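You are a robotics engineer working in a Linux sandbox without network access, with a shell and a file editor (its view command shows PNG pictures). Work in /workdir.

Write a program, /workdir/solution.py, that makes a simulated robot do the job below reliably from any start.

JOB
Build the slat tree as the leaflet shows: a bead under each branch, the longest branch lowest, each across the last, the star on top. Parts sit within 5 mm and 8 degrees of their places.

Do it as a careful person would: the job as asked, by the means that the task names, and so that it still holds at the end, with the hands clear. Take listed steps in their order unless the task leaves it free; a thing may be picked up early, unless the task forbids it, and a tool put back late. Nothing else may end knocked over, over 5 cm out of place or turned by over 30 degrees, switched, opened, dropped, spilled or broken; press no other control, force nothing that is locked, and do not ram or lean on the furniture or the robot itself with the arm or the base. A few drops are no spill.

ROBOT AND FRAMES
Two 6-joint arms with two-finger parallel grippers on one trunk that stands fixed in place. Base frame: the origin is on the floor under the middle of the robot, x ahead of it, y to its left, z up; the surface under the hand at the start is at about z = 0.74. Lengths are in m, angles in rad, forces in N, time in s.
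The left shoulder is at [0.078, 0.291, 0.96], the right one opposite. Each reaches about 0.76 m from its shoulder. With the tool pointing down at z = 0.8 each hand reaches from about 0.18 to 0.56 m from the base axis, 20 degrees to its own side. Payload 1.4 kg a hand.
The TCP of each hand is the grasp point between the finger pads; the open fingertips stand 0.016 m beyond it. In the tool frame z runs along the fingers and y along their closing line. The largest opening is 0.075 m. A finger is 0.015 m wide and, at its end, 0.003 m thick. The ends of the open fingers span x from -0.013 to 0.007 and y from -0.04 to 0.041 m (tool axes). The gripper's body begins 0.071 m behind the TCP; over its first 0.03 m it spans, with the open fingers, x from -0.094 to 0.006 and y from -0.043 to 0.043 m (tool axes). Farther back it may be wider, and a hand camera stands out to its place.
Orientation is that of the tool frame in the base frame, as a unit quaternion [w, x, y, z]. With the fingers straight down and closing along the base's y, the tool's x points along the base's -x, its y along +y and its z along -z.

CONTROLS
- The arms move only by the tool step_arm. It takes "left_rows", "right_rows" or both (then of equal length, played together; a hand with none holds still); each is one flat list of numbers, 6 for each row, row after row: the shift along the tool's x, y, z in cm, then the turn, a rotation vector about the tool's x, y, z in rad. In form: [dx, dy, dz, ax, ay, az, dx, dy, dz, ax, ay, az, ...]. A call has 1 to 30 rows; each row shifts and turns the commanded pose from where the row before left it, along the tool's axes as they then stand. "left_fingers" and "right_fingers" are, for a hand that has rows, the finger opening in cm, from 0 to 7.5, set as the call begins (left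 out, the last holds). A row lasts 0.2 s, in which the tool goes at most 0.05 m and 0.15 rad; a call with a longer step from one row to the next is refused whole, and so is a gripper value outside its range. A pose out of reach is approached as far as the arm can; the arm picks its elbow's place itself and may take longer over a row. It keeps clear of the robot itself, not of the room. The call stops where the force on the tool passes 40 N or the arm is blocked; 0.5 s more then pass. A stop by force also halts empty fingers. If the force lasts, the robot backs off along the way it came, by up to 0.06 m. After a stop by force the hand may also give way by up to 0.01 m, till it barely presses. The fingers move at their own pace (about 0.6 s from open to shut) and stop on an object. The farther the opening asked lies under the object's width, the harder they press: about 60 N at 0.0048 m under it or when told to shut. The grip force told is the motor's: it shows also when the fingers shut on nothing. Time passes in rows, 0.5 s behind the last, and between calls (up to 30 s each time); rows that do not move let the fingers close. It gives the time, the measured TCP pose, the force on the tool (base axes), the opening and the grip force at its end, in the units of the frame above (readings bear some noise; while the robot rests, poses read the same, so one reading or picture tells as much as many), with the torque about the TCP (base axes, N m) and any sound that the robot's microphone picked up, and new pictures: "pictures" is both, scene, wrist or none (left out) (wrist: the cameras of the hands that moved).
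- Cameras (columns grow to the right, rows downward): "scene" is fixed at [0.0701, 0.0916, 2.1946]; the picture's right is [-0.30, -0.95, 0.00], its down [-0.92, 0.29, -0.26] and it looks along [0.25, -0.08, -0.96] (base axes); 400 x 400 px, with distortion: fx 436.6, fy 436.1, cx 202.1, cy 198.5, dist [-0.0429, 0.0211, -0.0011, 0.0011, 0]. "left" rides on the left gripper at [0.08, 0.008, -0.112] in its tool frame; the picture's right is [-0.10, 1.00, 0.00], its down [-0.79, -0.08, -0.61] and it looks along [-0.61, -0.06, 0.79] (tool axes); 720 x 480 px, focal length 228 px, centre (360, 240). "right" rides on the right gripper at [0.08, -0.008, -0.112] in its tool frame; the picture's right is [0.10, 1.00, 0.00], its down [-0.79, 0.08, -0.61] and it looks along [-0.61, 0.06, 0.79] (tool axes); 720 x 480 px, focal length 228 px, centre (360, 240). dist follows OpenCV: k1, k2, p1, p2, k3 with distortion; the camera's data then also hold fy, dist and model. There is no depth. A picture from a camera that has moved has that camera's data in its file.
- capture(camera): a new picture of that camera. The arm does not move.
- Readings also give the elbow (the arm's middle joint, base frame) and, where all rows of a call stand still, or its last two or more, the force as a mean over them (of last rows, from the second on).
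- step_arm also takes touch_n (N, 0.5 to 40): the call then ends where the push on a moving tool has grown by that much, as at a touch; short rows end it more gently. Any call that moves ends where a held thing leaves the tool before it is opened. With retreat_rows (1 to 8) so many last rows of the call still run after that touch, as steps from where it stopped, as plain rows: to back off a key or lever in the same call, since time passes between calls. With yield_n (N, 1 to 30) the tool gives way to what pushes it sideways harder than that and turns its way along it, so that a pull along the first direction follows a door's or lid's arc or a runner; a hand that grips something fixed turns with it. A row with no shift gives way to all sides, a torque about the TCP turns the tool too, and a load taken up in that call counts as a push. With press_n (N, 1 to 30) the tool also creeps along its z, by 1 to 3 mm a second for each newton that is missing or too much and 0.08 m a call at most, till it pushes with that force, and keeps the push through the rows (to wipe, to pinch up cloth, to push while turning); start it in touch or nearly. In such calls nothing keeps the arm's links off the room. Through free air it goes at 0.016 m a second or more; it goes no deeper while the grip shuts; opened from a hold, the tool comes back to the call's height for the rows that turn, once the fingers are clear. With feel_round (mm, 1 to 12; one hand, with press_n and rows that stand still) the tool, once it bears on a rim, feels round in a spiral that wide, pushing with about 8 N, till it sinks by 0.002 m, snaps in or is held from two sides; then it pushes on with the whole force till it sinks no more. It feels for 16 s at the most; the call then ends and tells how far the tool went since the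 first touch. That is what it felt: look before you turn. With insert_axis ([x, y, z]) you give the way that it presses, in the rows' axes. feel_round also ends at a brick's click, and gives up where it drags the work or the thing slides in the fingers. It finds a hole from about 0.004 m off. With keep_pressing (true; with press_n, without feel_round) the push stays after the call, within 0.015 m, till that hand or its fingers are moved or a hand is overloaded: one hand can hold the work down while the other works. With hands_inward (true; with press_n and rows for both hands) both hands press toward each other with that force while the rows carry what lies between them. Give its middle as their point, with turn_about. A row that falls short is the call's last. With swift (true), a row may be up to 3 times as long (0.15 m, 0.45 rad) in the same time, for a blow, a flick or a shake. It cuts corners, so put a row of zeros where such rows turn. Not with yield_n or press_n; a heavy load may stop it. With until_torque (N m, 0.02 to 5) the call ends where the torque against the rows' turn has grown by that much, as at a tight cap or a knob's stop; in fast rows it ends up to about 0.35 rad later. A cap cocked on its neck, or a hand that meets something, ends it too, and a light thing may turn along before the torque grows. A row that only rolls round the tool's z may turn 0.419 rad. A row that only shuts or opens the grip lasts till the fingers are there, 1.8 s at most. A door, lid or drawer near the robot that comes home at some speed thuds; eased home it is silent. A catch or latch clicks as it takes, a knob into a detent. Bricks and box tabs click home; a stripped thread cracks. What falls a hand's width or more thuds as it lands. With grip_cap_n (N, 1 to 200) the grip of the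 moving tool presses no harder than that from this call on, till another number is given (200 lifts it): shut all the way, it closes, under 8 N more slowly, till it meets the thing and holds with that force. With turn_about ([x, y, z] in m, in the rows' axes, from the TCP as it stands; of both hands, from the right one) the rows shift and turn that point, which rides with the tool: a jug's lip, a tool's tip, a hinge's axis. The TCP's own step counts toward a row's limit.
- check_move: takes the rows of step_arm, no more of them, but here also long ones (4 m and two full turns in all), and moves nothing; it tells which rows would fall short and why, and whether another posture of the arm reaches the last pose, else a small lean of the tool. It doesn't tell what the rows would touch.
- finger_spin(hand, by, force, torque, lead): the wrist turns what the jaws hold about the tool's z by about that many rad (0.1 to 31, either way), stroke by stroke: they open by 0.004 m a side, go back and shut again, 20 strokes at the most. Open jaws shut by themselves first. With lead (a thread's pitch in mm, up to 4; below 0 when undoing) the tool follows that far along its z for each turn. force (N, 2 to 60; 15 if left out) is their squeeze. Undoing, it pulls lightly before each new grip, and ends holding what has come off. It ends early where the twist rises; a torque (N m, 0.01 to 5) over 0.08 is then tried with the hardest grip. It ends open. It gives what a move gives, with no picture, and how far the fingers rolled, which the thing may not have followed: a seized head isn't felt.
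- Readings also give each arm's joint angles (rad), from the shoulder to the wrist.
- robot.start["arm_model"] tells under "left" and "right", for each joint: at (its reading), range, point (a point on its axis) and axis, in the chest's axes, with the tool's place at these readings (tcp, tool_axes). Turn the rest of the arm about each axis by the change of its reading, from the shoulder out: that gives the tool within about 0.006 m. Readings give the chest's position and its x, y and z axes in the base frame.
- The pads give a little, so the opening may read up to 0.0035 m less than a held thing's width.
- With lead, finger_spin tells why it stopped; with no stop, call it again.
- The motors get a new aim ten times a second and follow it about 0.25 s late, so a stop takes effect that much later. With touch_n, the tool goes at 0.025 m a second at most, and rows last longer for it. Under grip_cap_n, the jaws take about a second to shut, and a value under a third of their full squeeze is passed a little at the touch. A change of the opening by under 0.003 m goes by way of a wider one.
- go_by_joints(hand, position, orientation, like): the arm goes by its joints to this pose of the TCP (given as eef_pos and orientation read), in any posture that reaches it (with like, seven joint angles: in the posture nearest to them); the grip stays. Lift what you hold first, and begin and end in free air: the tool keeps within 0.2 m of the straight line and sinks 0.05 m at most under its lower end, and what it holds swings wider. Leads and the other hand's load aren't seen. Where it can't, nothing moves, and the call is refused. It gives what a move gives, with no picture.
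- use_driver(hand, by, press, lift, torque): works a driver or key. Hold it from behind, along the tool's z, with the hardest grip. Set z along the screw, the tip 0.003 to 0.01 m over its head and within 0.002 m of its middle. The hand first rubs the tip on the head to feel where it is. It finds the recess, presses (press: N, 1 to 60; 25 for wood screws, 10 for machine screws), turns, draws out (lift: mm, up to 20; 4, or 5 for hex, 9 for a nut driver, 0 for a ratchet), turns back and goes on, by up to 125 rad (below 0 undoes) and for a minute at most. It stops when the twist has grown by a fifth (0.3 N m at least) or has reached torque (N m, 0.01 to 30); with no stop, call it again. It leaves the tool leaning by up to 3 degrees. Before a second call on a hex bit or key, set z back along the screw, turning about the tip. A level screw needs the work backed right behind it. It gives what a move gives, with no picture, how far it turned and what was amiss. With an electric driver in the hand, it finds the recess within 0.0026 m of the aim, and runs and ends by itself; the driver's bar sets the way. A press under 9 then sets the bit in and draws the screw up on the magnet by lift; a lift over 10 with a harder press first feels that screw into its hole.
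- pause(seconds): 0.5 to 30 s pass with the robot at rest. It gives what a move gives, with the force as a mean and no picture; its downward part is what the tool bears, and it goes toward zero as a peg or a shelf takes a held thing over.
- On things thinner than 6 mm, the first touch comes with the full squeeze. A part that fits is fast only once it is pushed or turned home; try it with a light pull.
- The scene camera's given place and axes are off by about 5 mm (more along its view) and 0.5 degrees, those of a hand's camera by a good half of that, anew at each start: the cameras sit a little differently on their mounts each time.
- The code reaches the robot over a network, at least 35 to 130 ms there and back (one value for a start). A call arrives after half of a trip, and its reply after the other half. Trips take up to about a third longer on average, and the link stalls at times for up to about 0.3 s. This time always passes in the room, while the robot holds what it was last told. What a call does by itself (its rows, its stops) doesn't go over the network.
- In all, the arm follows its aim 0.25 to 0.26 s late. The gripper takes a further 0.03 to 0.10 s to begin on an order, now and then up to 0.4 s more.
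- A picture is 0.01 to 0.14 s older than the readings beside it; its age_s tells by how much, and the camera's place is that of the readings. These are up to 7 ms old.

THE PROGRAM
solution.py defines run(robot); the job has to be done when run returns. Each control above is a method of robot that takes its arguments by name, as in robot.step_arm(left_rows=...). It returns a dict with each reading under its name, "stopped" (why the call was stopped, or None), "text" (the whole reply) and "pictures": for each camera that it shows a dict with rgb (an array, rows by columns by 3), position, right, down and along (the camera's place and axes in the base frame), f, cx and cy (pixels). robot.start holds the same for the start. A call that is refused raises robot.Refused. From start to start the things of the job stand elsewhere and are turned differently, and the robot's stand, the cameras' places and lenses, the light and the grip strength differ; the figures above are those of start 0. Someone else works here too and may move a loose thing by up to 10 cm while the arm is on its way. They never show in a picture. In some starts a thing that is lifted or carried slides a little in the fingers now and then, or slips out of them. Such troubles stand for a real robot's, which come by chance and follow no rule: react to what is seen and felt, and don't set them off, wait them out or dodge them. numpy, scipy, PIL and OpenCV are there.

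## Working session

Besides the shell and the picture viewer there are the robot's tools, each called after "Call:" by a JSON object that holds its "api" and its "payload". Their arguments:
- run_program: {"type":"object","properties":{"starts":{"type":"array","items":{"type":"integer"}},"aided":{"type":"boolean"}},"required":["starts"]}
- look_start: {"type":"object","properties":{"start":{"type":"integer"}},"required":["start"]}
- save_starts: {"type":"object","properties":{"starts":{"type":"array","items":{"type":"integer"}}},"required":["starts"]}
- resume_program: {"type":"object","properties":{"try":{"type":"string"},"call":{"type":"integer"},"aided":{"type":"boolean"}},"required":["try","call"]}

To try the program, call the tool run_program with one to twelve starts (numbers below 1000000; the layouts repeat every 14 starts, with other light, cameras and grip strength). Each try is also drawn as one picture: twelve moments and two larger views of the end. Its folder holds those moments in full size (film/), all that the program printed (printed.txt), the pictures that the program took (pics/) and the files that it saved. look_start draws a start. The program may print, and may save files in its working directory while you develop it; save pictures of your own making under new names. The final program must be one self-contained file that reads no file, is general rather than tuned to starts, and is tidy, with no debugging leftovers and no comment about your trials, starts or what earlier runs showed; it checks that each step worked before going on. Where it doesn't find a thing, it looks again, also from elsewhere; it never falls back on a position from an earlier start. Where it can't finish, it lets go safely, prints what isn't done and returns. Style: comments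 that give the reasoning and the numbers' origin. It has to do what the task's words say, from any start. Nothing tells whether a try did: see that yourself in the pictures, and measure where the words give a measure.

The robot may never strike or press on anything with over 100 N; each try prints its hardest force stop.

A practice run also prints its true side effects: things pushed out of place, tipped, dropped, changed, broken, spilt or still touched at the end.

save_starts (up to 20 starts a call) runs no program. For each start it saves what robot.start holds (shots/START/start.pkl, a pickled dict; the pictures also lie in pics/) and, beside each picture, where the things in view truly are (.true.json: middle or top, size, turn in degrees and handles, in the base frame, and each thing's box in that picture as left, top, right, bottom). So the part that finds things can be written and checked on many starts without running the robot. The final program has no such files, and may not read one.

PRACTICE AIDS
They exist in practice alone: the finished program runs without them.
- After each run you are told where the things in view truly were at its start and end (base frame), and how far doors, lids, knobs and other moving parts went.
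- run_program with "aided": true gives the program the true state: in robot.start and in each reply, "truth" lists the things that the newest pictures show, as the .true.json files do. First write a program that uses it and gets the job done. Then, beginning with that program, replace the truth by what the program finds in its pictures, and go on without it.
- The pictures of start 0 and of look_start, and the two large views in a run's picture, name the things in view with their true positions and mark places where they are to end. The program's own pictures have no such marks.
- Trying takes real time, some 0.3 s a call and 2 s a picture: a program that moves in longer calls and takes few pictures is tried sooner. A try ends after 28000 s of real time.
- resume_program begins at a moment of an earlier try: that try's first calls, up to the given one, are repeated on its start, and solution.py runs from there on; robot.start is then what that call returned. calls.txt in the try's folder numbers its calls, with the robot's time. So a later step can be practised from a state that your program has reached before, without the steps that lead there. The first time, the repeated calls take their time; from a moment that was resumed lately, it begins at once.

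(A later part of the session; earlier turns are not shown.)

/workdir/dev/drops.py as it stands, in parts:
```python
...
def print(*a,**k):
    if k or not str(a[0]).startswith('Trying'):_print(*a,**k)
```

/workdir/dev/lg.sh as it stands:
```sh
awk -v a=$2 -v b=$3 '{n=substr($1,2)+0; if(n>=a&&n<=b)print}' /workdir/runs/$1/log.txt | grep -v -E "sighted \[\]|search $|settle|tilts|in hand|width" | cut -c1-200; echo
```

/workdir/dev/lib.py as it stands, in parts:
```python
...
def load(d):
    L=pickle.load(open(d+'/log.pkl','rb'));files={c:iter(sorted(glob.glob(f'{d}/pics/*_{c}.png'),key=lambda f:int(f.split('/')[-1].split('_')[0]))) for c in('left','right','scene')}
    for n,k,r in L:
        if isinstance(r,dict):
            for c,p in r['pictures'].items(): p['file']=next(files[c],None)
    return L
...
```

Call:
{"api": "run_program", "payload": {"starts": [71,72,73,74,75,76], "aided": true}}

```text
start 71: the program ran to its end; ended at 1669 s after 801 calls; force stops 0; side effects: none; picture: runs/037_start71/film.png
truly, at the start (base frame, m): log slice stand middle [0.4, 0.018, 0.758], turned -128.0 degrees; square tree trunk middle [0.463, -0.141, 0.749], turned -90.0 degrees; tree bead middle [0.274, -0.287, 0.748], turned -49.0 degrees; tree branch middle [0.433, 0.183, 0.746], turned -179.0 degrees; tree bead middle [0.329, -0.307, 0.752], turned -122.0 degrees; tree branch middle [0.708, 0.383, 0.746], turned -63.0 degrees; tree bead middle [0.545, -0.319, 0.752], turned -92.0 degrees; tree branch middle [0.333, 0.335, 0.75], turned -90.0 degrees; tree bead middle [0.264, -0.034, 0.748], turned -53.0 degrees; tree branch middle [0.542, 0.351, 0.75], turned -80.0 degrees; tree bead middle [0.559, -0.194, 0.752], turned -110.0 degrees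; tree branch middle [0.598, 0.17, 0.746], turned 71.0 degrees; tree bead middle [0.383, -0.187, 0.752], turned 39.0 degrees; tree branch middle [0.456, 0.31, 0.75], turned 123.0 degrees; tree bead middle [0.408, -0.267, 0.752], turned 58.0 degrees; tree branch middle [0.558, 0.057, 0.746], turned -56.0 degrees
truly, at the end (base frame, m): log slice stand middle [0.407, 0.025, 0.758], turned -129.0 degrees; tree bead middle [0.407, 0.025, 0.923], turned 2.0 degrees; tree branch middle [0.406, 0.025, 0.798], turned 141.0 degrees; tree bead middle [0.407, 0.025, 0.951], turned -107.0 degrees; tree branch middle [0.406, 0.025, 0.826], turned 51.0 degrees; tree bead middle [0.406, 0.025, 0.812], turned 6.0 degrees; tree branch middle [0.407, 0.025, 0.853], turned 141.0 degrees; tree bead middle [0.407, 0.025, 0.784], turned 168.0 degrees; tree branch middle [0.406, 0.025, 0.881], turned 51.0 degrees; tree bead middle [0.407, 0.025, 0.867], turned -83.0 degrees; tree branch middle [0.406, 0.025, 0.909], turned -39.0 degrees; tree bead middle [0.407, 0.025, 0.839], turned 7.0 degrees; tree branch middle [0.406, 0.025, 0.937], turned -129.0 degrees; tree bead middle [0.407, 0.025, 0.895], turned 44.0 degrees; tree branch middle [0.406, 0.025, 0.965], turned -39.0 degrees; tree top star middle [0.407, 0.025, 1.002], turned -39.0 degrees
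Trying again: the bead is no longer where it was
Trying again: no hand gets at the 158 mm branch
Trying again: the bead has slipped out
Trying again: the 92 mm branch has slipped out
Trying again: the 70 mm branch has slipped out
The tree is built.

start 72: the program ran to its end; ended at 1480 s after 726 calls; force stops 0; side effects: none; picture: runs/037_start72/film.png
truly, at the start (base frame, m): log slice stand middle [0.432, -0.081, 0.758], turned -90.0 degrees; square tree trunk middle [0.345, -0.3, 0.749], turned -90.0 degrees; tree bead middle [0.241, -0.133, 0.748], turned -87.0 degrees; tree branch middle [0.274, 0.243, 0.75], turned 105.0 degrees; tree bead middle [0.339, -0.486, 0.752], turned 179.0 degrees; tree branch middle [0.457, 0.275, 0.75], turned -90.0 degrees; tree bead middle [0.191, -0.148, 0.748], turned 115.0 degrees; tree branch middle [0.176, 0.201, 0.746], turned -91.0 degrees; tree bead middle [0.304, -0.621, 0.748], turned 56.0 degrees; tree branch middle [0.401, 0.295, 0.75], turned -90.0 degrees; tree bead middle [0.158, -0.482, 0.748], turned 158.0 degrees; tree branch middle [0.428, 0.15, 0.75], turned 5.0 degrees; tree bead middle [0.227, -0.218, 0.748], turned 61.0 degrees; tree branch middle [0.223, 0.414, 0.746], turned -145.0 degrees; tree bead middle [0.299, -0.367, 0.752], turned -1.0 degrees; tree branch middle [0.262, 0.019, 0.746], turned -134.0 degrees
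truly, at the end (base frame, m): log slice stand middle [0.435, -0.081, 0.758], turned -89.0 degrees; tree bead middle [0.434, -0.081, 0.784], turned -179.0 degrees; tree branch middle [0.434, -0.081, 0.798], turned 1.0 degrees; tree bead middle [0.434, -0.081, 0.812], turned -127.0 degrees; tree branch middle [0.435, -0.081, 0.826], turned -89.0 degrees; tree bead middle [0.435, -0.081, 0.923], turned 7.0 degrees; tree branch middle [0.434, -0.081, 0.853], turned 1.0 degrees; tree bead middle [0.435, -0.081, 0.839], turned 134.0 degrees; tree branch middle [0.434, -0.081, 0.881], turned -88.0 degrees; tree bead middle [0.435, -0.08, 0.951], turned 142.0 degrees; tree branch middle [0.434, -0.081, 0.909], turned 2.0 degrees; tree bead middle [0.434, -0.081, 0.895], turned 158.0 degrees; tree branch middle [0.434, -0.081, 0.937], turned 92.0 degrees; tree bead middle [0.435, -0.081, 0.867], turned 85.0 degrees; tree branch middle [0.434, -0.081, 0.965], turned 2.0 degrees; tree top star middle [0.434, -0.081, 1.002], turned 2.0 degrees
Trying again: the 158 mm branch has slipped out
Trying again: the bead has slipped out
Trying again: the bead is no longer where it was
Trying again: the 70 mm branch has slipped out
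The tree is built.

start 73: the program ran to its end; ended at 1252 s after 614 calls; force stops 0; side effects: none; picture: runs/037_start73/film.png
truly, at the start (base frame, m): log slice stand middle [0.396, 0.017, 0.758], turned 97.0 degrees; square tree trunk middle [0.493, -0.316, 0.749], turned -86.0 degrees; tree bead middle [0.511, 0.019, 0.748], turned -87.0 degrees; tree branch middle [0.433, 0.302, 0.75], turned -85.0 degrees; tree bead middle [0.553, -0.189, 0.748], turned 58.0 degrees; tree branch middle [0.541, 0.351, 0.75], turned -85.0 degrees; tree bead middle [0.332, -0.149, 0.748], turned -31.0 degrees; tree branch middle [0.281, 0.035, 0.746], turned -85.0 degrees; tree bead middle [0.306, -0.092, 0.748], turned 21.0 degrees; tree branch middle [0.483, 0.366, 0.75], turned -85.0 degrees; tree bead middle [0.551, -0.112, 0.748], turned 139.0 degrees; tree branch middle [0.543, 0.226, 0.75], turned -152.0 degrees; tree bead middle [0.429, -0.099, 0.748], turned 151.0 degrees; tree branch middle [0.351, 0.4, 0.75], turned -158.0 degrees; tree bead middle [0.264, -0.286, 0.748], turned 47.0 degrees; tree branch middle [0.758, 0.25, 0.746], turned 5.0 degrees
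truly, at the end (base frame, m): log slice stand middle [0.401, 0.017, 0.758], turned 99.0 degrees; tree bead middle [0.401, 0.017, 0.784], turned -43.0 degrees; tree branch middle [0.4, 0.017, 0.798], turned -81.0 degrees; tree bead middle [0.4, 0.017, 0.839], turned 142.0 degrees; tree branch middle [0.4, 0.017, 0.826], turned -171.0 degrees; tree bead middle [0.4, 0.017, 0.867], turned -22.0 degrees; tree branch middle [0.4, 0.017, 0.853], turned -81.0 degrees; tree bead middle [0.4, 0.017, 0.923], turned -17.0 degrees; tree branch middle [0.4, 0.017, 0.881], turned -171.0 degrees; tree bead middle [0.4, 0.017, 0.812], turned -171.0 degrees; tree branch middle [0.4, 0.017, 0.909], turned 97.0 degrees; tree bead middle [0.4, 0.017, 0.895], turned 108.0 degrees; tree branch middle [0.4, 0.017, 0.937], turned -171.0 degrees; tree bead middle [0.4, 0.016, 0.951], turned 135.0 degrees; tree branch middle [0.4, 0.017, 0.965], turned -81.0 degrees; tree top star middle [0.4, 0.017, 1.002], turned 99.0 degrees
Trying again: the bead has slipped out
Trying again: the bead has slipped out
Trying again: the 92 mm branch has slipped out
The tree is built.

start 74: the program ran to its end; ended at 1301 s after 655 calls; force stops 0; side effects: none; picture: runs/037_start74/film.png
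truly, at the start (base frame, m): log slice stand middle [0.44, -0.012, 0.758], turned 144.0 degrees; square tree trunk middle [0.408, -0.308, 0.749], turned -90.0 degrees; tree bead middle [0.476, -0.142, 0.748], turned -21.0 degrees; tree branch middle [0.653, 0.283, 0.746], turned 100.0 degrees; tree bead middle [0.252, -0.593, 0.748], turned -157.0 degrees; tree branch middle [0.507, 0.275, 0.75], turned -90.0 degrees; tree bead middle [0.286, -0.153, 0.748], turned -156.0 degrees; tree branch middle [0.291, 0.254, 0.75], turned -84.0 degrees; tree bead middle [0.568, -0.042, 0.748], turned 45.0 degrees; tree branch middle [0.412, 0.296, 0.75], turned -73.0 degrees; tree bead middle [0.225, -0.236, 0.748], turned -56.0 degrees; tree branch middle [0.451, 0.163, 0.75], turned -90.0 degrees; tree bead middle [0.454, -0.392, 0.752], turned 0.0 degrees; tree branch middle [0.385, 0.166, 0.75], turned 76.0 degrees; tree bead middle [0.285, -0.048, 0.748], turned -168.0 degrees; tree branch middle [0.357, 0.43, 0.746], turned -51.0 degrees
truly, at the end (base frame, m): log slice stand middle [0.448, -0.004, 0.758], turned 146.0 degrees; tree branch middle [0.448, -0.004, 0.798], turned 145.0 degrees; tree bead middle [0.447, -0.005, 0.923], turned -94.0 degrees; tree branch middle [0.447, -0.004, 0.826], turned 55.0 degrees; tree bead middle [0.447, -0.005, 0.895], turned 168.0 degrees; tree branch middle [0.447, -0.004, 0.853], turned -35.0 degrees; tree bead middle [0.448, -0.004, 0.784], turned 115.0 degrees; tree branch middle [0.447, -0.005, 0.881], turned 55.0 degrees; tree bead middle [0.446, -0.004, 0.951], turned 18.0 degrees; tree branch middle [0.447, -0.004, 0.909], turned -35.0 degrees; tree bead middle [0.447, -0.004, 0.839], turned 20.0 degrees; tree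 branch middle [0.446, -0.004, 0.937], turned 55.0 degrees; tree bead middle [0.447, -0.004, 0.867], turned -107.0 degrees; tree branch middle [0.447, -0.004, 0.965], turned -35.0 degrees; tree top star middle [0.446, -0.004, 1.002], turned 145.0 degrees; tree bead tray middle [0.407, -0.403, 0.747], turned -90.0 degrees
Trying again: the bead has slipped out
Trying again: the 114 mm branch has slipped out
Trying again: the bead has slipped out
The tree is built.

start 75: the program ran to its end; ended at 1285 s after 667 calls; force stops 0; side effects: none; picture: runs/037_start75/film.png
truly, at the start (base frame, m): log slice stand middle [0.41, 0.001, 0.758], turned -7.0 degrees; square tree trunk middle [0.494, -0.148, 0.749], turned -90.0 degrees; tree bead middle [0.685, 0.133, 0.748], turned -42.0 degrees; tree branch middle [0.488, 0.354, 0.75], turned -93.0 degrees; tree bead middle [0.686, -0.335, 0.748], turned 131.0 degrees; tree branch middle [0.748, 0.389, 0.746], turned -67.0 degrees; tree bead middle [0.418, -0.319, 0.752], turned 104.0 degrees; tree branch middle [0.395, 0.366, 0.75], turned -146.0 degrees; tree bead middle [0.69, -0.009, 0.748], turned -66.0 degrees; tree branch middle [0.608, 0.361, 0.75], turned -78.0 degrees; tree bead middle [0.627, -0.24, 0.752], turned 131.0 degrees; tree branch middle [0.619, 0.07, 0.746], turned -173.0 degrees; tree bead middle [0.559, -0.29, 0.752], turned -29.0 degrees; tree branch middle [0.424, 0.56, 0.746], turned 126.0 degrees; tree bead middle [0.606, 0.004, 0.748], turned 51.0 degrees; tree branch middle [0.338, 0.155, 0.746], turned 66.0 degrees
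truly, at the end (base frame, m): log slice stand middle [0.41, 0.001, 0.758], turned -6.0 degrees; tree bead middle [0.41, 0.001, 0.867], turned -90.0 degrees; tree branch middle [0.41, 0.001, 0.798], turned 174.0 degrees; tree bead middle [0.41, 0.002, 0.923], turned 178.0 degrees; tree branch middle [0.41, 0.001, 0.826], turned 83.0 degrees; tree bead middle [0.409, 0.001, 0.839], turned 86.0 degrees; tree branch middle [0.41, 0.001, 0.853], turned 173.0 degrees; tree bead middle [0.41, 0.001, 0.951], turned -88.0 degrees; tree branch middle [0.409, 0.001, 0.881], turned -97.0 degrees; tree bead middle [0.409, 0.001, 0.895], turned 162.0 degrees; tree branch middle [0.409, 0.001, 0.909], turned 174.0 degrees; tree bead middle [0.41, 0.001, 0.812], turned -5.0 degrees; tree branch middle [0.409, 0.001, 0.937], turned -97.0 degrees; tree bead middle [0.41, 0.001, 0.784], turned 14.0 degrees; tree branch middle [0.409, 0.002, 0.965], turned -7.0 degrees; tree top star middle [0.409, 0.002, 1.002], turned 173.0 degrees
Trying again: the bead has slipped out
Trying again: the 70 mm branch has slipped out
Trying again: the bead has slipped out
The tree is built.

start 76: the program ran to its end; ended at 1328 s after 673 calls; force stops 0; side effects: none; picture: runs/037_start76/film.png
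truly, at the start (base frame, m): log slice stand middle [0.483, -0.013, 0.758], turned -167.0 degrees; square tree trunk middle [0.388, -0.218, 0.749], turned -92.0 degrees; tree bead middle [0.345, -0.345, 0.752], turned -179.0 degrees; tree branch middle [0.391, 0.351, 0.75], turned -86.0 degrees; tree bead middle [0.27, -0.378, 0.752], turned -85.0 degrees; tree branch middle [0.694, 0.408, 0.746], turned -122.0 degrees; tree bead middle [0.413, -0.339, 0.752], turned -28.0 degrees; tree branch middle [0.282, 0.294, 0.75], turned -86.0 degrees; tree bead middle [0.313, -0.111, 0.748], turned -44.0 degrees; tree branch middle [0.335, 0.304, 0.75], turned -80.0 degrees; tree bead middle [0.269, 0.041, 0.748], turned -18.0 degrees; tree branch middle [0.334, 0.101, 0.746], turned -79.0 degrees; tree bead middle [0.601, -0.24, 0.748], turned -33.0 degrees; tree branch middle [0.459, 0.266, 0.75], turned 59.0 degrees; tree bead middle [0.502, -0.435, 0.752], turned 26.0 degrees; tree branch middle [0.25, 0.114, 0.746], turned 7.0 degrees
truly, at the end (base frame, m): log slice stand middle [0.486, -0.013, 0.758], turned -166.0 degrees; tree bead middle [0.485, -0.013, 0.867], turned 172.0 degrees; tree branch middle [0.485, -0.013, 0.798], turned 104.0 degrees; tree bead middle [0.485, -0.013, 0.923], turned 44.0 degrees; tree branch middle [0.485, -0.013, 0.826], turned -166.0 degrees; tree bead middle [0.485, -0.013, 0.839], turned -43.0 degrees; tree branch middle [0.485, -0.013, 0.853], turned -76.0 degrees; tree bead middle [0.485, -0.013, 0.784], turned 52.0 degrees; tree branch middle [0.485, -0.013, 0.881], turned -166.0 degrees; tree bead middle [0.485, -0.012, 0.895], turned -127.0 degrees; tree branch middle [0.485, -0.013, 0.909], turned -76.0 degrees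; tree bead middle [0.485, -0.013, 0.812], turned -52.0 degrees; tree branch middle [0.484, -0.013, 0.937], turned 14.0 degrees; tree bead middle [0.484, -0.013, 0.951], turned 108.0 degrees; tree branch middle [0.484, -0.012, 0.965], turned -76.0 degrees; tree top star middle [0.484, -0.013, 1.002], turned 104.0 degrees
Trying again: the 158 mm branch has slipped out
Trying again: the bead has slipped out
Trying again: the bead has slipped out
The tree is built.
```

```bash
cd /workdir/dev; cp -r ../src ../src_037; python3 - <<'E'
import pickle,numpy as np
for s in(71,74):
    L=pickle.load(open(f'/workdir/runs/037_start{s}/log.pkl','rb'));last=None
    for i,(n,k,r) in enumerate(L):
        t=[(t['centre'],t['yaw']) for t in (r.get('truth',[]) if isinstance(r,dict) else []) if 'stand' in t['name']]
        if t and t!=last:print(s,i,t);last=t
E
bash lg.sh 037_start71 24 72 | grep -v " tree \|held" | cut -c1-170;  bash lg.sh 037_start74 45 70 | grep -v " tree \|held" | cut -c1-170; grep -E "push|pulled|clear|MISHAP|take 158|put 158" ../runs/037_start71/log.txt | cut -c1-150
```

```text
71 0 [([0.4, 0.018, 0.758], -128.0)]
71 49 [([0.403, 0.02, 0.758], -128.0)]
71 51 [([0.406, 0.025, 0.758], -128.0)]
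71 52 [([0.407, 0.025, 0.758], -129.0)]
74 0 [([0.44, -0.012, 0.758], 144.0)]
74 51 [([0.443, -0.009, 0.758], 144.0)]
74 53 [([0.447, -0.005, 0.758], 146.0)]
74 54 [([0.448, -0.004, 0.758], 146.0)]
[24 18s] FAULT stand [ 51.8  -27.89]
[27 18s] stand stand 0.29/19 d[-2.3 -0.8 -0.3] tilt 0.2/0 yaw 50.7/-128 z0.758
[30 19s] stand stand 0.32/21 d[0.2 2.  0. ] tilt 0.0/0 yaw 52.1/-128 z0.758
[32 19s] stand stand 0.35/19 d[0.6 2.2 0. ] tilt 0.0/0 yaw 142.6/-128 z0.758
[34 19s] stand stand 0.28/20 d[0.6 2.7 0. ] tilt 0.0/0 yaw 142.4/-128 z0.758
[34 19s] take trunk right -15.0 1.5741
[38 20s] before trunk 0.87/235 d[0.8 1.2 0.4] tilt 90.0/90 yaw 0.2/-90 z0.749
[42 20s] mount trunk 0.9713
[46 20s] off 0.02 [-0.17  0.45  0.56] [-0.51  0.54 -0.07] [ 0.  -1.   3.6]
[48 20s] off 0.007 [-0.79  0.48 -0.52] [-0.03  0.05  0.12] [-0.6 -0.6  3.8]
[50 20s] off -0.012 [ 0.74 -0.64  7.02] [ 0.53 -0.98  0.36] [-2.6 -1.1  6.2]
[54 21s] off -0.028 [0.95 1.18 4.75] [ 0.35 -0.75 -0.38] [-3.2 -1.5  5. ]
[57 21s] STANDS 2 [0.38 1.93]
[57 27s] take bead right 47.0 2.3115
[61 27s] before bead 0.89/67 d[-1.   4.6  0.1] tilt 0.0/0 yaw 85.8/-53 z0.748
[65 33s] put bead 1.7796

[46 18s] off 0.007 [-2.6  -2.13 -3.16] [-0.26  0.62 -0.11] [-1.  -2.   3.5]
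[48 18s] off 0.007 [2.47 0.53 1.12] [-0.11 -0.12 -0.22] [-1.1 -1.1 -3.1]
[50 18s] off 0.007 [-1.39 -0.67 -1.62] [-0.28  0.35 -0.04] [ 3.5  2.3 -0.5]
[52 18s] off -0.012 [0.26 0.58 8.93] [ 0.31 -0.54 -0.14] [-1.6 -2.4  6.6]
[56 18s] off -0.028 [1.83 0.36 4.82] [ 0.34 -1.27  0.24] [-2.7  0.1  3.2]
[62 19s] STANDS 2 [0.1 0.4]
[62 24s] take bead right 42.0 2.1133
[68 24s] before bead 0.84/64 d[ 0.5  0.4 -0.3] tilt 0.0/0 yaw 106.0/45 z0.748

[145 41s] MISHAP the bead is no longer where it was
[183 48s] push 158 mm branch left
[190 48s] pulled [5.66 1.38 5.06] [ 9.3  1.6 -2.7] goal [648.7  313.12 746.04] 117.2189
[198 50s] push 158 mm branch left
[204 50s] pulled [5.18 4.11 4.29] [ 1.3  1.4 -0.1] goal [640.13 234.66 746.  ] 110.6566
[212 61s] MISHAP no hand gets at the 158 mm branch
[218 72s] push neighbour
[226 72s] pulled [4.86 1.85 4.94] [ 6.4 -1.9 -2.6] goal [578.34 151.97 746.08] 70.71
[234 75s] push 158 mm branch left
[243 75s] pulled [5.95 1.83 4.26] [ 9.2 -2.2 -2.9] goal [620.72  86.96 746.  ] 100.3475
[251 80s] push 158 mm branch left
[257 80s] pulled [-0.58  0.81  2.06] [-10.8   4.2   2.6] goal [669.91  89.29 746.  ] 80.8332
[263 82s] take 158 mm branch left 47.0 3.4475
[271 83s] put 158 mm branch 1.2694
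[279 83s] take 158 mm branch right 47.0 0.7601
[328 87s] MISHAP the bead has slipped out
[532 109s] MISHAP the 92 mm branch has slipped out
[637 125s] MISHAP the 70 mm branch has slipped out
```

```bash
cd /workdir; cat build.sh; wc -l src/*.py; grep -n "LOG\|SHOW" src/*.py | wc -l; ls runs | tail -5
```

```text
#!/bin/bash
# build.sh [dev files...]: src + dev extras -> solution.py
cd /workdir; cat src/*.py "$@" > solution.py; python3 -m py_compile solution.py
   141 src/a_geom.py
   128 src/b_parts.py
   246 src/c_arm.py
   389 src/d_see.py
   237 src/e_scene.py
   276 src/f_move.py
   415 src/g_plan.py
   478 src/h_build.py
  2310 total
29
037_start72
037_start73
037_start74
037_start75
037_start76
```

```bash
cd /workdir; cat src/a_geom.py src/b_parts.py src/c_arm.py
```

```text
import heapq
import math
from collections import namedtuple
from contextlib import suppress
from functools import cached_property
from itertools import islice, product, takewhile

import cv2
import numpy as np
from scipy.spatial import ConvexHull
from scipy.spatial.distance import cdist
from scipy.spatial.transform import Rotation

# ---------------------------------------------------------------- geometry

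DEG = math.pi / 180
UP = np.array([0.0, 0.0, 1.0])


def rot_x(a):
    c, s = math.cos(a), math.sin(a)
    return np.array([[1, 0, 0], [0, c, -s], [0, s, c]])


def rot_y(a):
    c, s = math.cos(a), math.sin(a)
    return np.array([[c, 0, s], [0, 1, 0], [-s, 0, c]])


def rot_z(a):
    c, s = math.cos(a), math.sin(a)
    return np.array([[c, -s, 0], [s, c, 0], [0, 0, 1]])


def rot(vector):
    return cv2.Rodrigues(np.array(vector, float))[0]


def rotvec(R):
    return Rotation.from_matrix(R).as_rotvec()


def pose(R=np.eye(3), p=(0, 0, 0)):
    T = np.eye(4)
    T[:3, :3], T[:3, 3] = R, p
    return T


def inv(T):
    return pose(T[:3, :3].T, -T[:3, :3].T @ T[:3, 3])


def apply(T, points):
    return points @ T[:3, :3].T + T[:3, 3]


def shifted(T, by):
    return pose(T[:3, :3], T[:3, 3] + by)


def nudge(x):
    """The pose for six numbers: a rotation vector, then a shift."""
    return pose(rot(x[:3]), x[3:])


def twists(T):
    """Turns about a pose's axes and shifts along them, as turns and shifts about the base's origin."""
    R, (x, y, z) = T[:3, :3], T[:3, 3]
    out = np.zeros((6, 6))
    out[:3, :3] = out[3:, 3:] = R
    out[3:, :3] = np.array([[0, -z, y], [z, 0, -x], [-y, x, 0]]) @ R
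    return out


def partway(A, B, share):
    """The pose at this share of the straight way from A to B."""
    return pose(A[:3, :3] @ rot(share * rotvec(A[:3, :3].T @ B[:3, :3])), (A + share * (B - A))[:3, 3])


def between(A, B, step):
    """Poses on the straight way from A (left out) to B; 1 rad counts as 0.3 m."""
    n = max(1, math.ceil(max(norm((B - A)[:3, 3]), 0.3 * norm(rotvec(A[:3, :3].T @ B[:3, :3]))) / step))
    return [partway(A, B, i / n) for i in range(1, n + 1)]


def norm(v):
    return float(np.linalg.norm(v))


def yaw_of(T):
    return math.atan2(T[1, 0], T[0, 0])


def ramp(x, low, high):
    return np.clip((x - low) / (high - low), 0, 1)


def hand_axes(yaw, lean):
    """Tool axes with a level closing line; the fingers point down and, by lean, toward yaw."""
    return rot_z(yaw) @ rot_y(math.pi - lean)


def box(xs, ys, zs):
    return np.array(list(product(xs, ys, zs)), float)


def circle(radius, z, n=24):
    a = np.arange(n) * 2 * math.pi / n
    return np.c_[radius * np.cos(a), radius * np.sin(a), np.full(n, z)]


class Solid:
    """A convex piece. It gives outlines, hides things from a camera and tells clearances."""

    def __init__(self, *corners):
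        self.corners = np.vstack(corners)
        hull = ConvexHull(self.corners)
        planes = np.unique(hull.equations.round(6), axis=0)
        self.normals, self.offsets = planes[:, :3], planes[:, 3]
        self.middle = self.corners.mean(0)
        self.radius = np.linalg.norm(self.corners - self.middle, axis=1).max()
        gap = 0.005 if np.ptp(self.corners, axis=0).min() < 0.04 else 0.02
        edges = {tuple(sorted((s[i], s[i - 1]))) for s in hull.simplices for i in range(3)}
        dots = np.vstack([np.linspace(a, b, 2 + int(norm(a - b) / gap))
                          for a, b in self.corners[sorted(edges)]])
        self.dots = dots[np.unique((dots / gap).round(), axis=0, return_index=True)[1]]

    def clearance(self, points):
        """Least distance of the points from the solid (never too large; 0.05 m at most)."""
        near = points[((points - self.middle) ** 2).sum(1) < (self.radius + 0.05) ** 2]
        return (near @ self.normals.T + self.offsets).max(1).min(initial=0.05)

    def hides(self, eye, points, grow):
        """Which points the solid, grown by a margin, hides from the eye."""
        height = self.normals @ eye + self.offsets - grow
        slope = (points - eye) @ self.normals.T + 1e-12
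        cross = -height / slope
        enter = np.where(slope < 0, cross, 0).max(1).clip(0)
        return enter < np.where(slope > 0, cross, 1).min(1).clip(max=1)


# ---------------------------------------------------------------- the kit
# All sizes are the kit's own, in m, measured in close pictures of its parts.

TABLE_Z = 0.74
TRAY_HALF, TRAY_FLOOR, TRAY_RIM = (0.153, 0.133), 0.004, 0.014
STAND_RADIUS, STAND_HEIGHT, STAND_DEPTH = 0.0625, 0.036, 0.028
TRUNK_LENGTH, TRUNK_WIDTH = 0.237, 0.010
BEAD_WIDTH, BEAD_HEIGHT = 0.027, 0.016
BRANCH_WIDTH, BRANCH_HEIGHT, BRANCH_POINT = 0.024, 0.012, 0.011
BRANCH_LENGTHS = (0.180, 0.158, 0.136, 0.114, 0.092, 0.070, 0.048)
STAR_HEIGHT, STAR_WIDTH = 0.062, 0.014


class Shape:
    """A part's form about its middle, z up as in the finished tree.

    rims: level rings on its top, as (corners, colour inside). rests: the ways in
    which it can lie, as (turn, height of the middle), the usual one first.
    period: the turn about z after which it looks the same.
    """

    def __init__(self, kind, solids, width=0.0, height=0.0, rests=(), period=0.0, rims=(), length=0.0):
        self.kind, self.solids, self.width, self.height = kind, solids, width, height
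        self.rests, self.period, self.rims, self.length = rests, period, rims, length
        self.corners = np.vstack([s.corners for s in solids])
        self.dots = np.vstack([s.dots for s in solids])
        self.name = f"{length * 1000:.0f} mm branch" if kind == "branch" else kind

    def pieces(self, T):
        return [(solid, T) for solid in self.solids]

    @cached_property
    def core(self):
        """The shape less 3 mm all round: free even where the part is measured to lie against something."""
        return Shape(self.kind, [Solid(self.corners * (1 - 0.003 / abs(self.corners).max(0)))])


def square(side, z):
    return box((-side / 2, side / 2), (-side / 2, side / 2), [z])


def branch_shape(length):
    x, y, z = length / 2, BRANCH_WIDTH / 2, BRANCH_HEIGHT / 2
    slat = Solid(box((-x, x), [0], (-z, z)), box((BRANCH_POINT - x, x - BRANCH_POINT), (-y, y), (-z, z)))
    return Shape("branch", [slat], BRANCH_WIDTH, BRANCH_HEIGHT, [(np.eye(3), z), (rot_x(90 * DEG), y)],
                 math.pi, [(square(0.0105, z), "dark")], length)


def star_solids():
    """Five points (radii 29 and 14 mm, 33 mm up) on a round socket (24 mm wide, 18 mm high)."""
    foot = -STAR_HEIGHT / 2
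    kite = np.array([[r * math.sin(a), y, r * math.cos(a)] for y in (-STAR_WIDTH / 2, STAR_WIDTH / 2)
                     for r, a in ((0.029, 0), (0.014, 36 * DEG), (0.014, -36 * DEG), (0, 0))])
    points = [Solid(kite @ rot_y(72 * DEG * k) + (foot + 0.033) * UP) for k in range(5)]
    return points + [Solid(circle(0.012, foot), circle(0.012, foot + 0.018))]


STAND = Shape("stand", [Solid(*(circle(STAND_RADIUS, z * STAND_HEIGHT) for z in (-0.5, 0.5)))],
              2 * STAND_RADIUS, STAND_HEIGHT, [(np.eye(3), STAND_HEIGHT / 2)], math.pi / 2,
              [(circle(0.0603, STAND_HEIGHT / 2, 48), "light"), (square(0.0105, STAND_HEIGHT / 2 - 0.001), "dark")])
# Both ends of the trunk taper to half its width over their last 4 mm.
TRUNK = Shape("trunk", [Solid(*(square(side * TRUNK_WIDTH, end * (TRUNK_LENGTH / 2 - back))
                                for end in (-1, 1) for side, back in ((0.5, 0), (1, 0.004))))],
              TRUNK_WIDTH, TRUNK_LENGTH, [(rot_y(90 * DEG), TRUNK_WIDTH / 2)], math.pi / 2)
BEAD = Shape("bead", [Solid(*(circle(math.sqrt(BEAD_WIDTH ** 2 / 4 - z * z), z)
                              for z in np.linspace(-0.5, 0.5, 7) * BEAD_HEIGHT))],
             BEAD_WIDTH, BEAD_HEIGHT, [(np.eye(3), BEAD_HEIGHT / 2), (rot_x(65 * DEG), 0.012)],
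             0.0, [(circle(0.0075, BEAD_HEIGHT / 2), "dark")])
BRANCHES = [branch_shape(length) for length in BRANCH_LENGTHS]
STAR = Shape("star", star_solids(), STAR_WIDTH, STAR_HEIGHT,
             [(np.eye(3), STAR_HEIGHT / 2), (rot_x(96.5 * DEG), 0.0105)], math.pi)
# The leaflet's order: stand, trunk, then a bead and a branch seven times, then the star.
STACK = [shape for branch in BRANCHES for shape in (BEAD, branch)] + [STAR]
KIT = [STAND, TRUNK] + STACK


class Estimate:
    """A pose that a fit may change: a first guess, and how far off it may be (rad, m, own axes).

    With a parent (the hand that holds a part, the trunk that bears it) it rides on that.
    """

    parent = None

    def expect(self, local, spread=np.zeros(6)):
        self.guess, self.spread, self.x = local, np.array(spread, float), np.zeros(6)
        self.update()
        return self

    def update(self):
        self.local = self.guess @ nudge(self.x * self.spread)

    @property
    def T(self):
        return self.parent.T @ self.local if self.parent else self.local

    def levers(self):
        """For each estimate that it depends on, how that one's numbers move it."""
        return {self: twists(self.T) * self.spread, **(self.parent.levers() if self.parent else {})}


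class Part(Estimate):
    def __init__(self, shape, local, parent=None):
        self.shape, self.parent = shape, parent
        self.lay_at = []  # the poses from which it was taken
        self.expect(local)

    def loosen(self, shift, turn, rise=0.0, tilt=0.0):
        """Let a fit move it: level shift, turn about the vertical, rise and tilt."""
        vertical = np.arange(3) == abs(self.T[2, :3]).argmax()
        return self.allow(self.local, np.where(vertical, turn, tilt), np.where(vertical, rise, shift))

    def pinch(self, local, shift, turn):
        """Let a fit slide and turn it between the pads; across them it is held to 0.5 mm and a degree."""
        across = abs(local[1, :3]) > 0.9
        return self.allow(local, np.where(across, turn, 0.015), np.where(across, 0.0005, shift))

    def allow(self, local, turns, shifts):
        return self.expect(local, np.r_[turns * [1, 1, self.shape.period > 0], shifts])

    @property
    def xy(self):
        return self.T[:2, 3]

    def pieces(self):
        return self.shape.pieces(self.T)


# ---------------------------------------------------------------- the arms

JOINTS = [0, 1, 3, 4, 5, 6]  # of the seven readings, the third belongs to no real joint
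# Link sizes, as arm_model gives them: the two shoulder axes lie 0.02 m apart, then come
# upper arm, forearm, the wrist's link and the TCP's place from the wrist's last two axes.
SHOULDER, UPPER_ARM, FOREARM, WRIST = 0.02, 0.264, np.array([0.245, 0, 0.06]), 0.074
TCP_OFFSET = np.array([0.044, 0, 0.1663])
STRAIGHT = math.atan2(FOREARM[2], FOREARM[0])  # the elbow's reading at full stretch
SHUT, OPEN = 0.0, 0.075
BACKLASH = 0.0023  # rad either way in the first joint's gear, which no weight takes up
LINK_MASSES = (1.2, 1.0, 0.45, 0.4, 0.6)  # rough, in kg: the calibration scales their effect
LINK_SOLIDS = (Solid(box((-0.035, 0.035), (-0.045, 0.045), (0, 0.30))),
               Solid(box((-0.03, 0.28), (-0.04, 0.04), (0.025, 0.095))),
               Solid(box((-0.03, 0.105), (-0.035, 0.035), (-0.03, 0.10))))
# Gripper body (the task's figures), wrist motor, and the camera with its rod, in tool axes.
HAND_SOLIDS = [Solid(box((-0.094, 0.006), (-0.05, 0.05), (-0.101, -0.071))),
               Solid(box((-0.09, -0.014), (-0.03, 0.03), (-0.17, -0.10)))]
CAMERA_SOLIDS = [Solid(box((-0.012, 0.012), (-0.02, 0.02), (-0.022, 0)) @ rot_y(38 * DEG) + [0.08, 0, -0.112]),
                 Solid(box((-0.014, 0.08), (-0.012, 0.012), (-0.135, -0.118)))]
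# A fingertip's outline as its camera sees it; y counts outward from the pad.
FINGER_LINE = np.array([[5.5, 19.6, -40], [5.5, 7.7, -11.6], [5.5, 2.8, 15.7],
                        [5.5, 0.45, 15.7], [-9.0, 0.45, 15.7], [-39.0, 0.45, -30]]) / 1000
FINGER_SOLIDS = {side: [Solid(*(box((back, 0.0055), (0, side * thick), [z]) for back, thick, z in pair))
                        for pair in (((-0.009, 0.003, 0.0157), (-0.027, 0.008, -0.012)),
                                     ((-0.027, 0.008, -0.012), (-0.052, 0.024, -0.05)),
                                     ((-0.052, 0.024, -0.05), (-0.094, 0.036, -0.074)))]
                 for side in (-1, 1)}
# The robot's own chest: the shelf that bears both arms, and the scene camera's mast on it.
CHEST = Shape("chest", [Solid(box((-0.1, 0.164), (-0.43, 0.43), (0.8, 0.86)), box((-0.1, 0.154), (-0.43, 0.43), [0.79])),
                        Solid(box((-0.1, 0.06), (-0.07, 0.07), (0.86, 1.5)))])

# What lies between the motors' readings and the true pose, as (usual value, spread): the
# joints' zeros; their give under gravity (per N m), play under gravity and give under
# friction; the tilt of the arm's foot and the TCP's error in the middle of its workspace;
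# the camera's seat. The spreads cover the task's "some millimetres and 2 to 6 degrees";
# the survey fits all of it anew.
ERRORS = {"zero": (np.zeros(6), np.array([0.4, 0.8, 0.8, 3, 2.5, 2.5]) * DEG),
          "sag": (np.array([0, 0.04, 0.06, 0.22, 0.03, 0]) * DEG, np.array([0, 0.03, 0.07, 0.12, 0.1, 0]) * DEG),
          "play": (np.array([0, 0, 0, 0.1, 0.13, 0]) * DEG, np.array([0, 0, 0, 0.08, 0.07, 0]) * DEG),
          "drag": (np.array([0, -0.13, -0.12, -0.09, -0.15, -0.08]), np.full(6, 0.05)),
          "foot": (np.array([0, -0.9 * DEG, 0, 0, 0, 0]), np.r_[0.4 * DEG, 0.5 * DEG, 0, 0.002, 0.002, 0.001]),
          "camera": (np.zeros(6), np.repeat([0.25 * DEG, 0.003], 3))}
ERROR_MEAN, ERROR_SPREAD = (np.array([pair[i] for pair in ERRORS.values()]) for i in (0, 1))


def finger_pieces(tool, opening):
    return [(solid, shifted(tool, tool[:3, 1] * side * opening / 2))
            for side, solids in FINGER_SOLIDS.items() for solid in solids]


def body_pieces(tool, camera=True):
    return [(solid, tool) for solid in HAND_SOLIDS + CAMERA_SOLIDS * camera]


def hand_pieces(tool, opening, camera=True):
    return finger_pieces(tool, opening) + body_pieces(tool, camera)


HAND_DOTS = np.vstack([apply(T, np.vstack([s.corners, s.dots[::4]])) for s, T in hand_pieces(np.eye(4), 0.06)])


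class Mishap(Exception):
    """A step did not work; it is taken up anew after a fresh look."""


class Posture:
    """One reading of an arm, with all that its true pose depends on."""

    def __init__(self, arm, reply, before=None):
        w, x, y, z = reply[arm.name + "_orientation"]
        self.read = pose(Rotation.from_quat([x, y, z, w]).as_matrix(), reply[arm.name + "_eef_pos"])
        self.q = arm.solve(self.read)[0]
        if before:
            self.q[0] = np.clip(before.q[0], self.q[0] - BACKLASH, self.q[0] + BACKLASH)
        self.opening = reply[arm.name + "_gripper_width"]
        self.force = np.array(reply[arm.name + "_contact_force"])
        self.lag = np.zeros(6)


class Arm:
    def __init__(self, name, start):
        self.name, self.side = name, 1 if name == "left" else -1
        model = start["arm_model"][name]
        self.limits = np.array(model["range"])[JOINTS]
        self.foot = np.array(start["chest position"]) + np.array(model["point"][0]) * [1, 1, 0]
        self.now = Posture(self, start)
        self.aim = self.now.read  # rows count from the commanded pose
        self.heading = np.zeros(6)  # from -1 to 1, the way that each joint last went
        self.trim = np.zeros(3)  # by how much the tool has to be aimed beyond its goal hereabouts
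        picture = start["pictures"][name]
        axes = Rotation.from_matrix(np.array([picture[k] for k in ("right", "down", "along")]).T)
        self.given_mount = inv(self.now.read) @ pose(axes.as_matrix(), picture["position"])
        self.middle = pose(hand_axes(0, 0), [0.35, 0.3 * self.side, 0.9])
        self.x = np.zeros(ERROR_MEAN.size)
        self.cast = None
        self.held, self.taken = None, None  # a part, and the grip with which it was taken
        self.tries, self.drift = 0, np.zeros(3)  # to mount that part, and the level miss of the last one
        self.failed = []  # tool poses at which a step went wrong
        self.update()

    def update(self):
        self.errors = dict(zip(ERRORS, ERROR_MEAN + ERROR_SPREAD * self.x.reshape(-1, 6)))
        self.tilt = pose(rot(self.errors["foot"][:3]), self.foot) @ pose(p=-self.foot)
        self.mount = self.given_mount @ nudge(self.errors["camera"])
        # Degrees at the wrist would be centimetres at the TCP, which is off by millimetres
        # only: so the readings hold a shift that makes up for them.
        q = self.solve(self.middle)[0]
        self.shift = self.errors["foot"][3:] + (self.middle - self.bent_frames(q)[-1])[:3, 3]
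        levers = self.bent_levers(q, 0)
        self.shift_levers = np.eye(3, ERROR_MEAN.size, 27) - levers[3:] - np.cross(levers[:3].T, self.middle[:3, 3]).T

    def frames(self, q):
        """Frames of upper arm, forearm, wrist and tool for these joint angles."""
        R = rot_z(-self.side * q[0])
        upper = pose(R @ rot_y(q[1]), self.foot + SHOULDER * R[:, 0])
        fore = upper @ pose(rot_y(q[2] - math.pi / 2), UPPER_ARM * UP)
        wrist = fore @ pose(rot_y(q[3]), FOREARM)
        R = rot_z(self.side * (q[4] - math.pi / 2)) @ rot_x(-self.side * q[5]) @ rot_y(math.pi / 2)
        return upper, fore, wrist, wrist @ pose(R, R @ TCP_OFFSET + [WRIST, 0, 0])

    def solve(self, tool):
        """Joint angles (elbow up) for a tool pose, and how much of the arm's length is to spare."""
        R = tool[:3, :3]
        x, y, z = tool[:3, 3] - R @ TCP_OFFSET - self.foot
        bearing = math.atan2(y, x)
        R = rot_z(-bearing) @ R
        pitch = math.pi / 2 + math.atan2(-R[0, 2], -R[2, 2])
        swing = math.asin(max(-1, min(1, R[1, 2])))
        R = (rot_y(pitch) @ rot_z(swing)).T @ R
        out, up = math.hypot(x, y) - SHOULDER - WRIST * math.cos(pitch), z + WRIST * math.sin(pitch)
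        a, b, span = UPPER_ARM, norm(FOREARM), math.hypot(out, up)
        raised = math.atan2(up, out) + math.acos(min(1, (a * a + span * span - b * b) / (2 * a * span)))
        fore = (math.atan2(up - a * math.sin(raised), out - a * math.cos(raised))
                - math.atan2(FOREARM[2], FOREARM[0]))
        q = np.array([-self.side * bearing, math.pi / 2 - raised, raised - fore, pitch + fore,
                      math.pi / 2 + self.side * swing, -self.side * math.atan2(R[2, 1], R[1, 1])])
        return q, a + b - span

    def gravity(self, q):
        """The torque of the arm's weight about each joint."""
        upper, fore, wrist, tool = self.frames(q)
        joints = [upper[:3, 3], fore[:3, 3], wrist[:3, 3], apply(tool, -TCP_OFFSET)]
        centres = np.array([(a + b) / 2 for a, b in zip(joints, joints[1:])]
                           + [joints[3] + d * tool[:3, 2] for d in (0.016, 0.076)])
        torque = np.zeros(6)
        for j, axis in enumerate([upper[:3, 1]] * 3 + [self.side * wrist[:3, 2]]):
            lever = np.dot(LINK_MASSES[j:], centres[j:] - joints[j])
            torque[j + 1] = 9.8 * (lever[0] * axis[1] - lever[1] * axis[0])
        return torque

    def slack(self, q):
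        """True joint angles less the motors', at rest."""
        torque = self.gravity(q)
        return self.errors["zero"] + self.errors["sag"] * torque + self.errors["play"] * np.tanh(torque / 0.1)

    def bent_frames(self, q, lag=0):
        return [self.tilt @ T for T in self.frames(q + self.slack(q) + self.errors["drag"] * lag)]

    def outward(self, q):
        """The direction from the shoulder to the wrist."""
        return rot_z(-self.side * q[0]) @ rot_y(q[1] + (q[2] - STRAIGHT) / 2)[:, 2]

    def true_frames(self, q, lag=0):
        """Where the links truly are at these motor angles.

        The joints bring the shift about in one linear step. Toward full stretch, where the
        elbow turns far for it, that step falls short by shift^2 / (4 * length to spare).
        """
        out, spare = self.outward(q), (UPPER_ARM + norm(FOREARM)) * (1 - math.cos((q[2] - STRAIGHT) / 2))
        shift = self.shift - out * (self.shift @ out) ** 2 / (4 * spare + 0.004)
        return [shifted(T, shift) for T in self.bent_frames(q, lag)]

    def true_tool(self, posture):
        return self.true_frames(posture.q, posture.lag)[-1]

    def bent_levers(self, q, lag):
        upper, fore, wrist, tool = self.bent_frames(q)
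        knuckle, torque = apply(tool, -TCP_OFFSET), self.gravity(q)
        axes = np.array([-self.side * UP, upper[:3, 1], fore[:3, 1], wrist[:3, 1],
                         self.side * wrist[:3, 2], -self.side * tool[:3, 2]])
        points = [self.foot, upper[:3, 3], fore[:3, 3], wrist[:3, 3], knuckle, knuckle]
        blocks = [np.c_[axes, np.cross(points, axes)].T * k for k in (1, torque, np.tanh(torque / 0.1), lag)]
        return np.hstack(blocks + [twists(pose(p=self.foot))[:, :3], np.zeros((6, 9))])

    def levers(self, posture):
        """How each of the errors moves the tool."""
        levers = self.bent_levers(posture.q, posture.lag)
        levers[3:] += self.shift_levers
        return levers * ERROR_SPREAD.ravel()

    @property
    def tool(self):
        return self.true_tool(self.now)

    def holds(self):
        """Whether the fingers are still held apart by what they took."""
        return bool(self.held) and self.taken.width / 2 < self.now.opening < self.taken.width + 0.004

    def widest(self):
        """The fingers' opening for a look: the wider, the less they hide."""
        return self.now.opening if self.held else OPEN

    def mishap(self, tool, what):
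        self.failed.append(tool)
        return Mishap(f"the {self.name} hand {what}")

    def motors_for(self, tool):
        """Motor angles that truly bring the tool there, and the leeway left to the arm's limits.

        Leeway is in rad; 1 mm of length to spare, or of distance from the arm itself, counts as 0.01 rad.
        """
        true, spare = self.solve(inv(self.tilt) @ tool)
        leeway = min(10 * spare, self.joint_room(true) + 0.03)  # the hard stops lie 0.03 rad beyond the ranges
        out = self.outward(true)
        along = self.shift @ out
        spare += along
        leeway = min(leeway, 10 * (spare - 1.05 * abs(along)))  # beyond that, a farther aim brings the hand back
        if leeway < 0:
            return true, leeway
        short = (spare + 0.001 - math.sqrt((spare + 0.001) ** 2 - along ** 2)) / 2  # as in true_frames
        q = self.solve(inv(self.tilt) @ shifted(tool, short * out - self.shift))[0]
        q = q - self.slack(q)
        return q, min(leeway, self.joint_room(q), max(0, 10 * self.body_room(q)) if tool[0, 3] < 0.33 else 1)

    def joint_room(self, q):
        return min((q - self.limits[:, 0]).min(), (self.limits[:, 1] - q).min())

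    def body_room(self, q):
        """How much nearer the hand may come to the chest or its own arm; going by its readings, the robot halts there."""
        upper, fore, _, tool = self.frames(q)
        hand = apply(tool, HAND_DOTS)
        spine = np.vstack([np.linspace(self.foot - 0.08 * UP, self.foot, 3), np.linspace(upper[:3, 3], fore[:3, 3], 9)])
        # It keeps about 7 mm from the shelf and 55 mm from the axes of the arm's foot and upper arm.
        return min(CHEST.solids[0].clearance(hand) - 0.007, cdist(hand, spine).min() - 0.055)

    def links(self, tool):
        """The solids of the arm behind the hand, with the tool at this pose."""
        return list(zip(LINK_SOLIDS, self.true_frames(self.motors_for(tool)[0])))

    def pieces(self, q=None, load=True):
        """The arm's solids and those of what it holds, at these motor angles or as it stands."""
        *links, tool = self.true_frames(self.now.q if q is None else q)
        held = self.held.shape.pieces(tool @ self.held.local) if load and self.held else []
        return list(zip(LINK_SOLIDS, links)) + hand_pieces(tool, self.now.opening) + held
```

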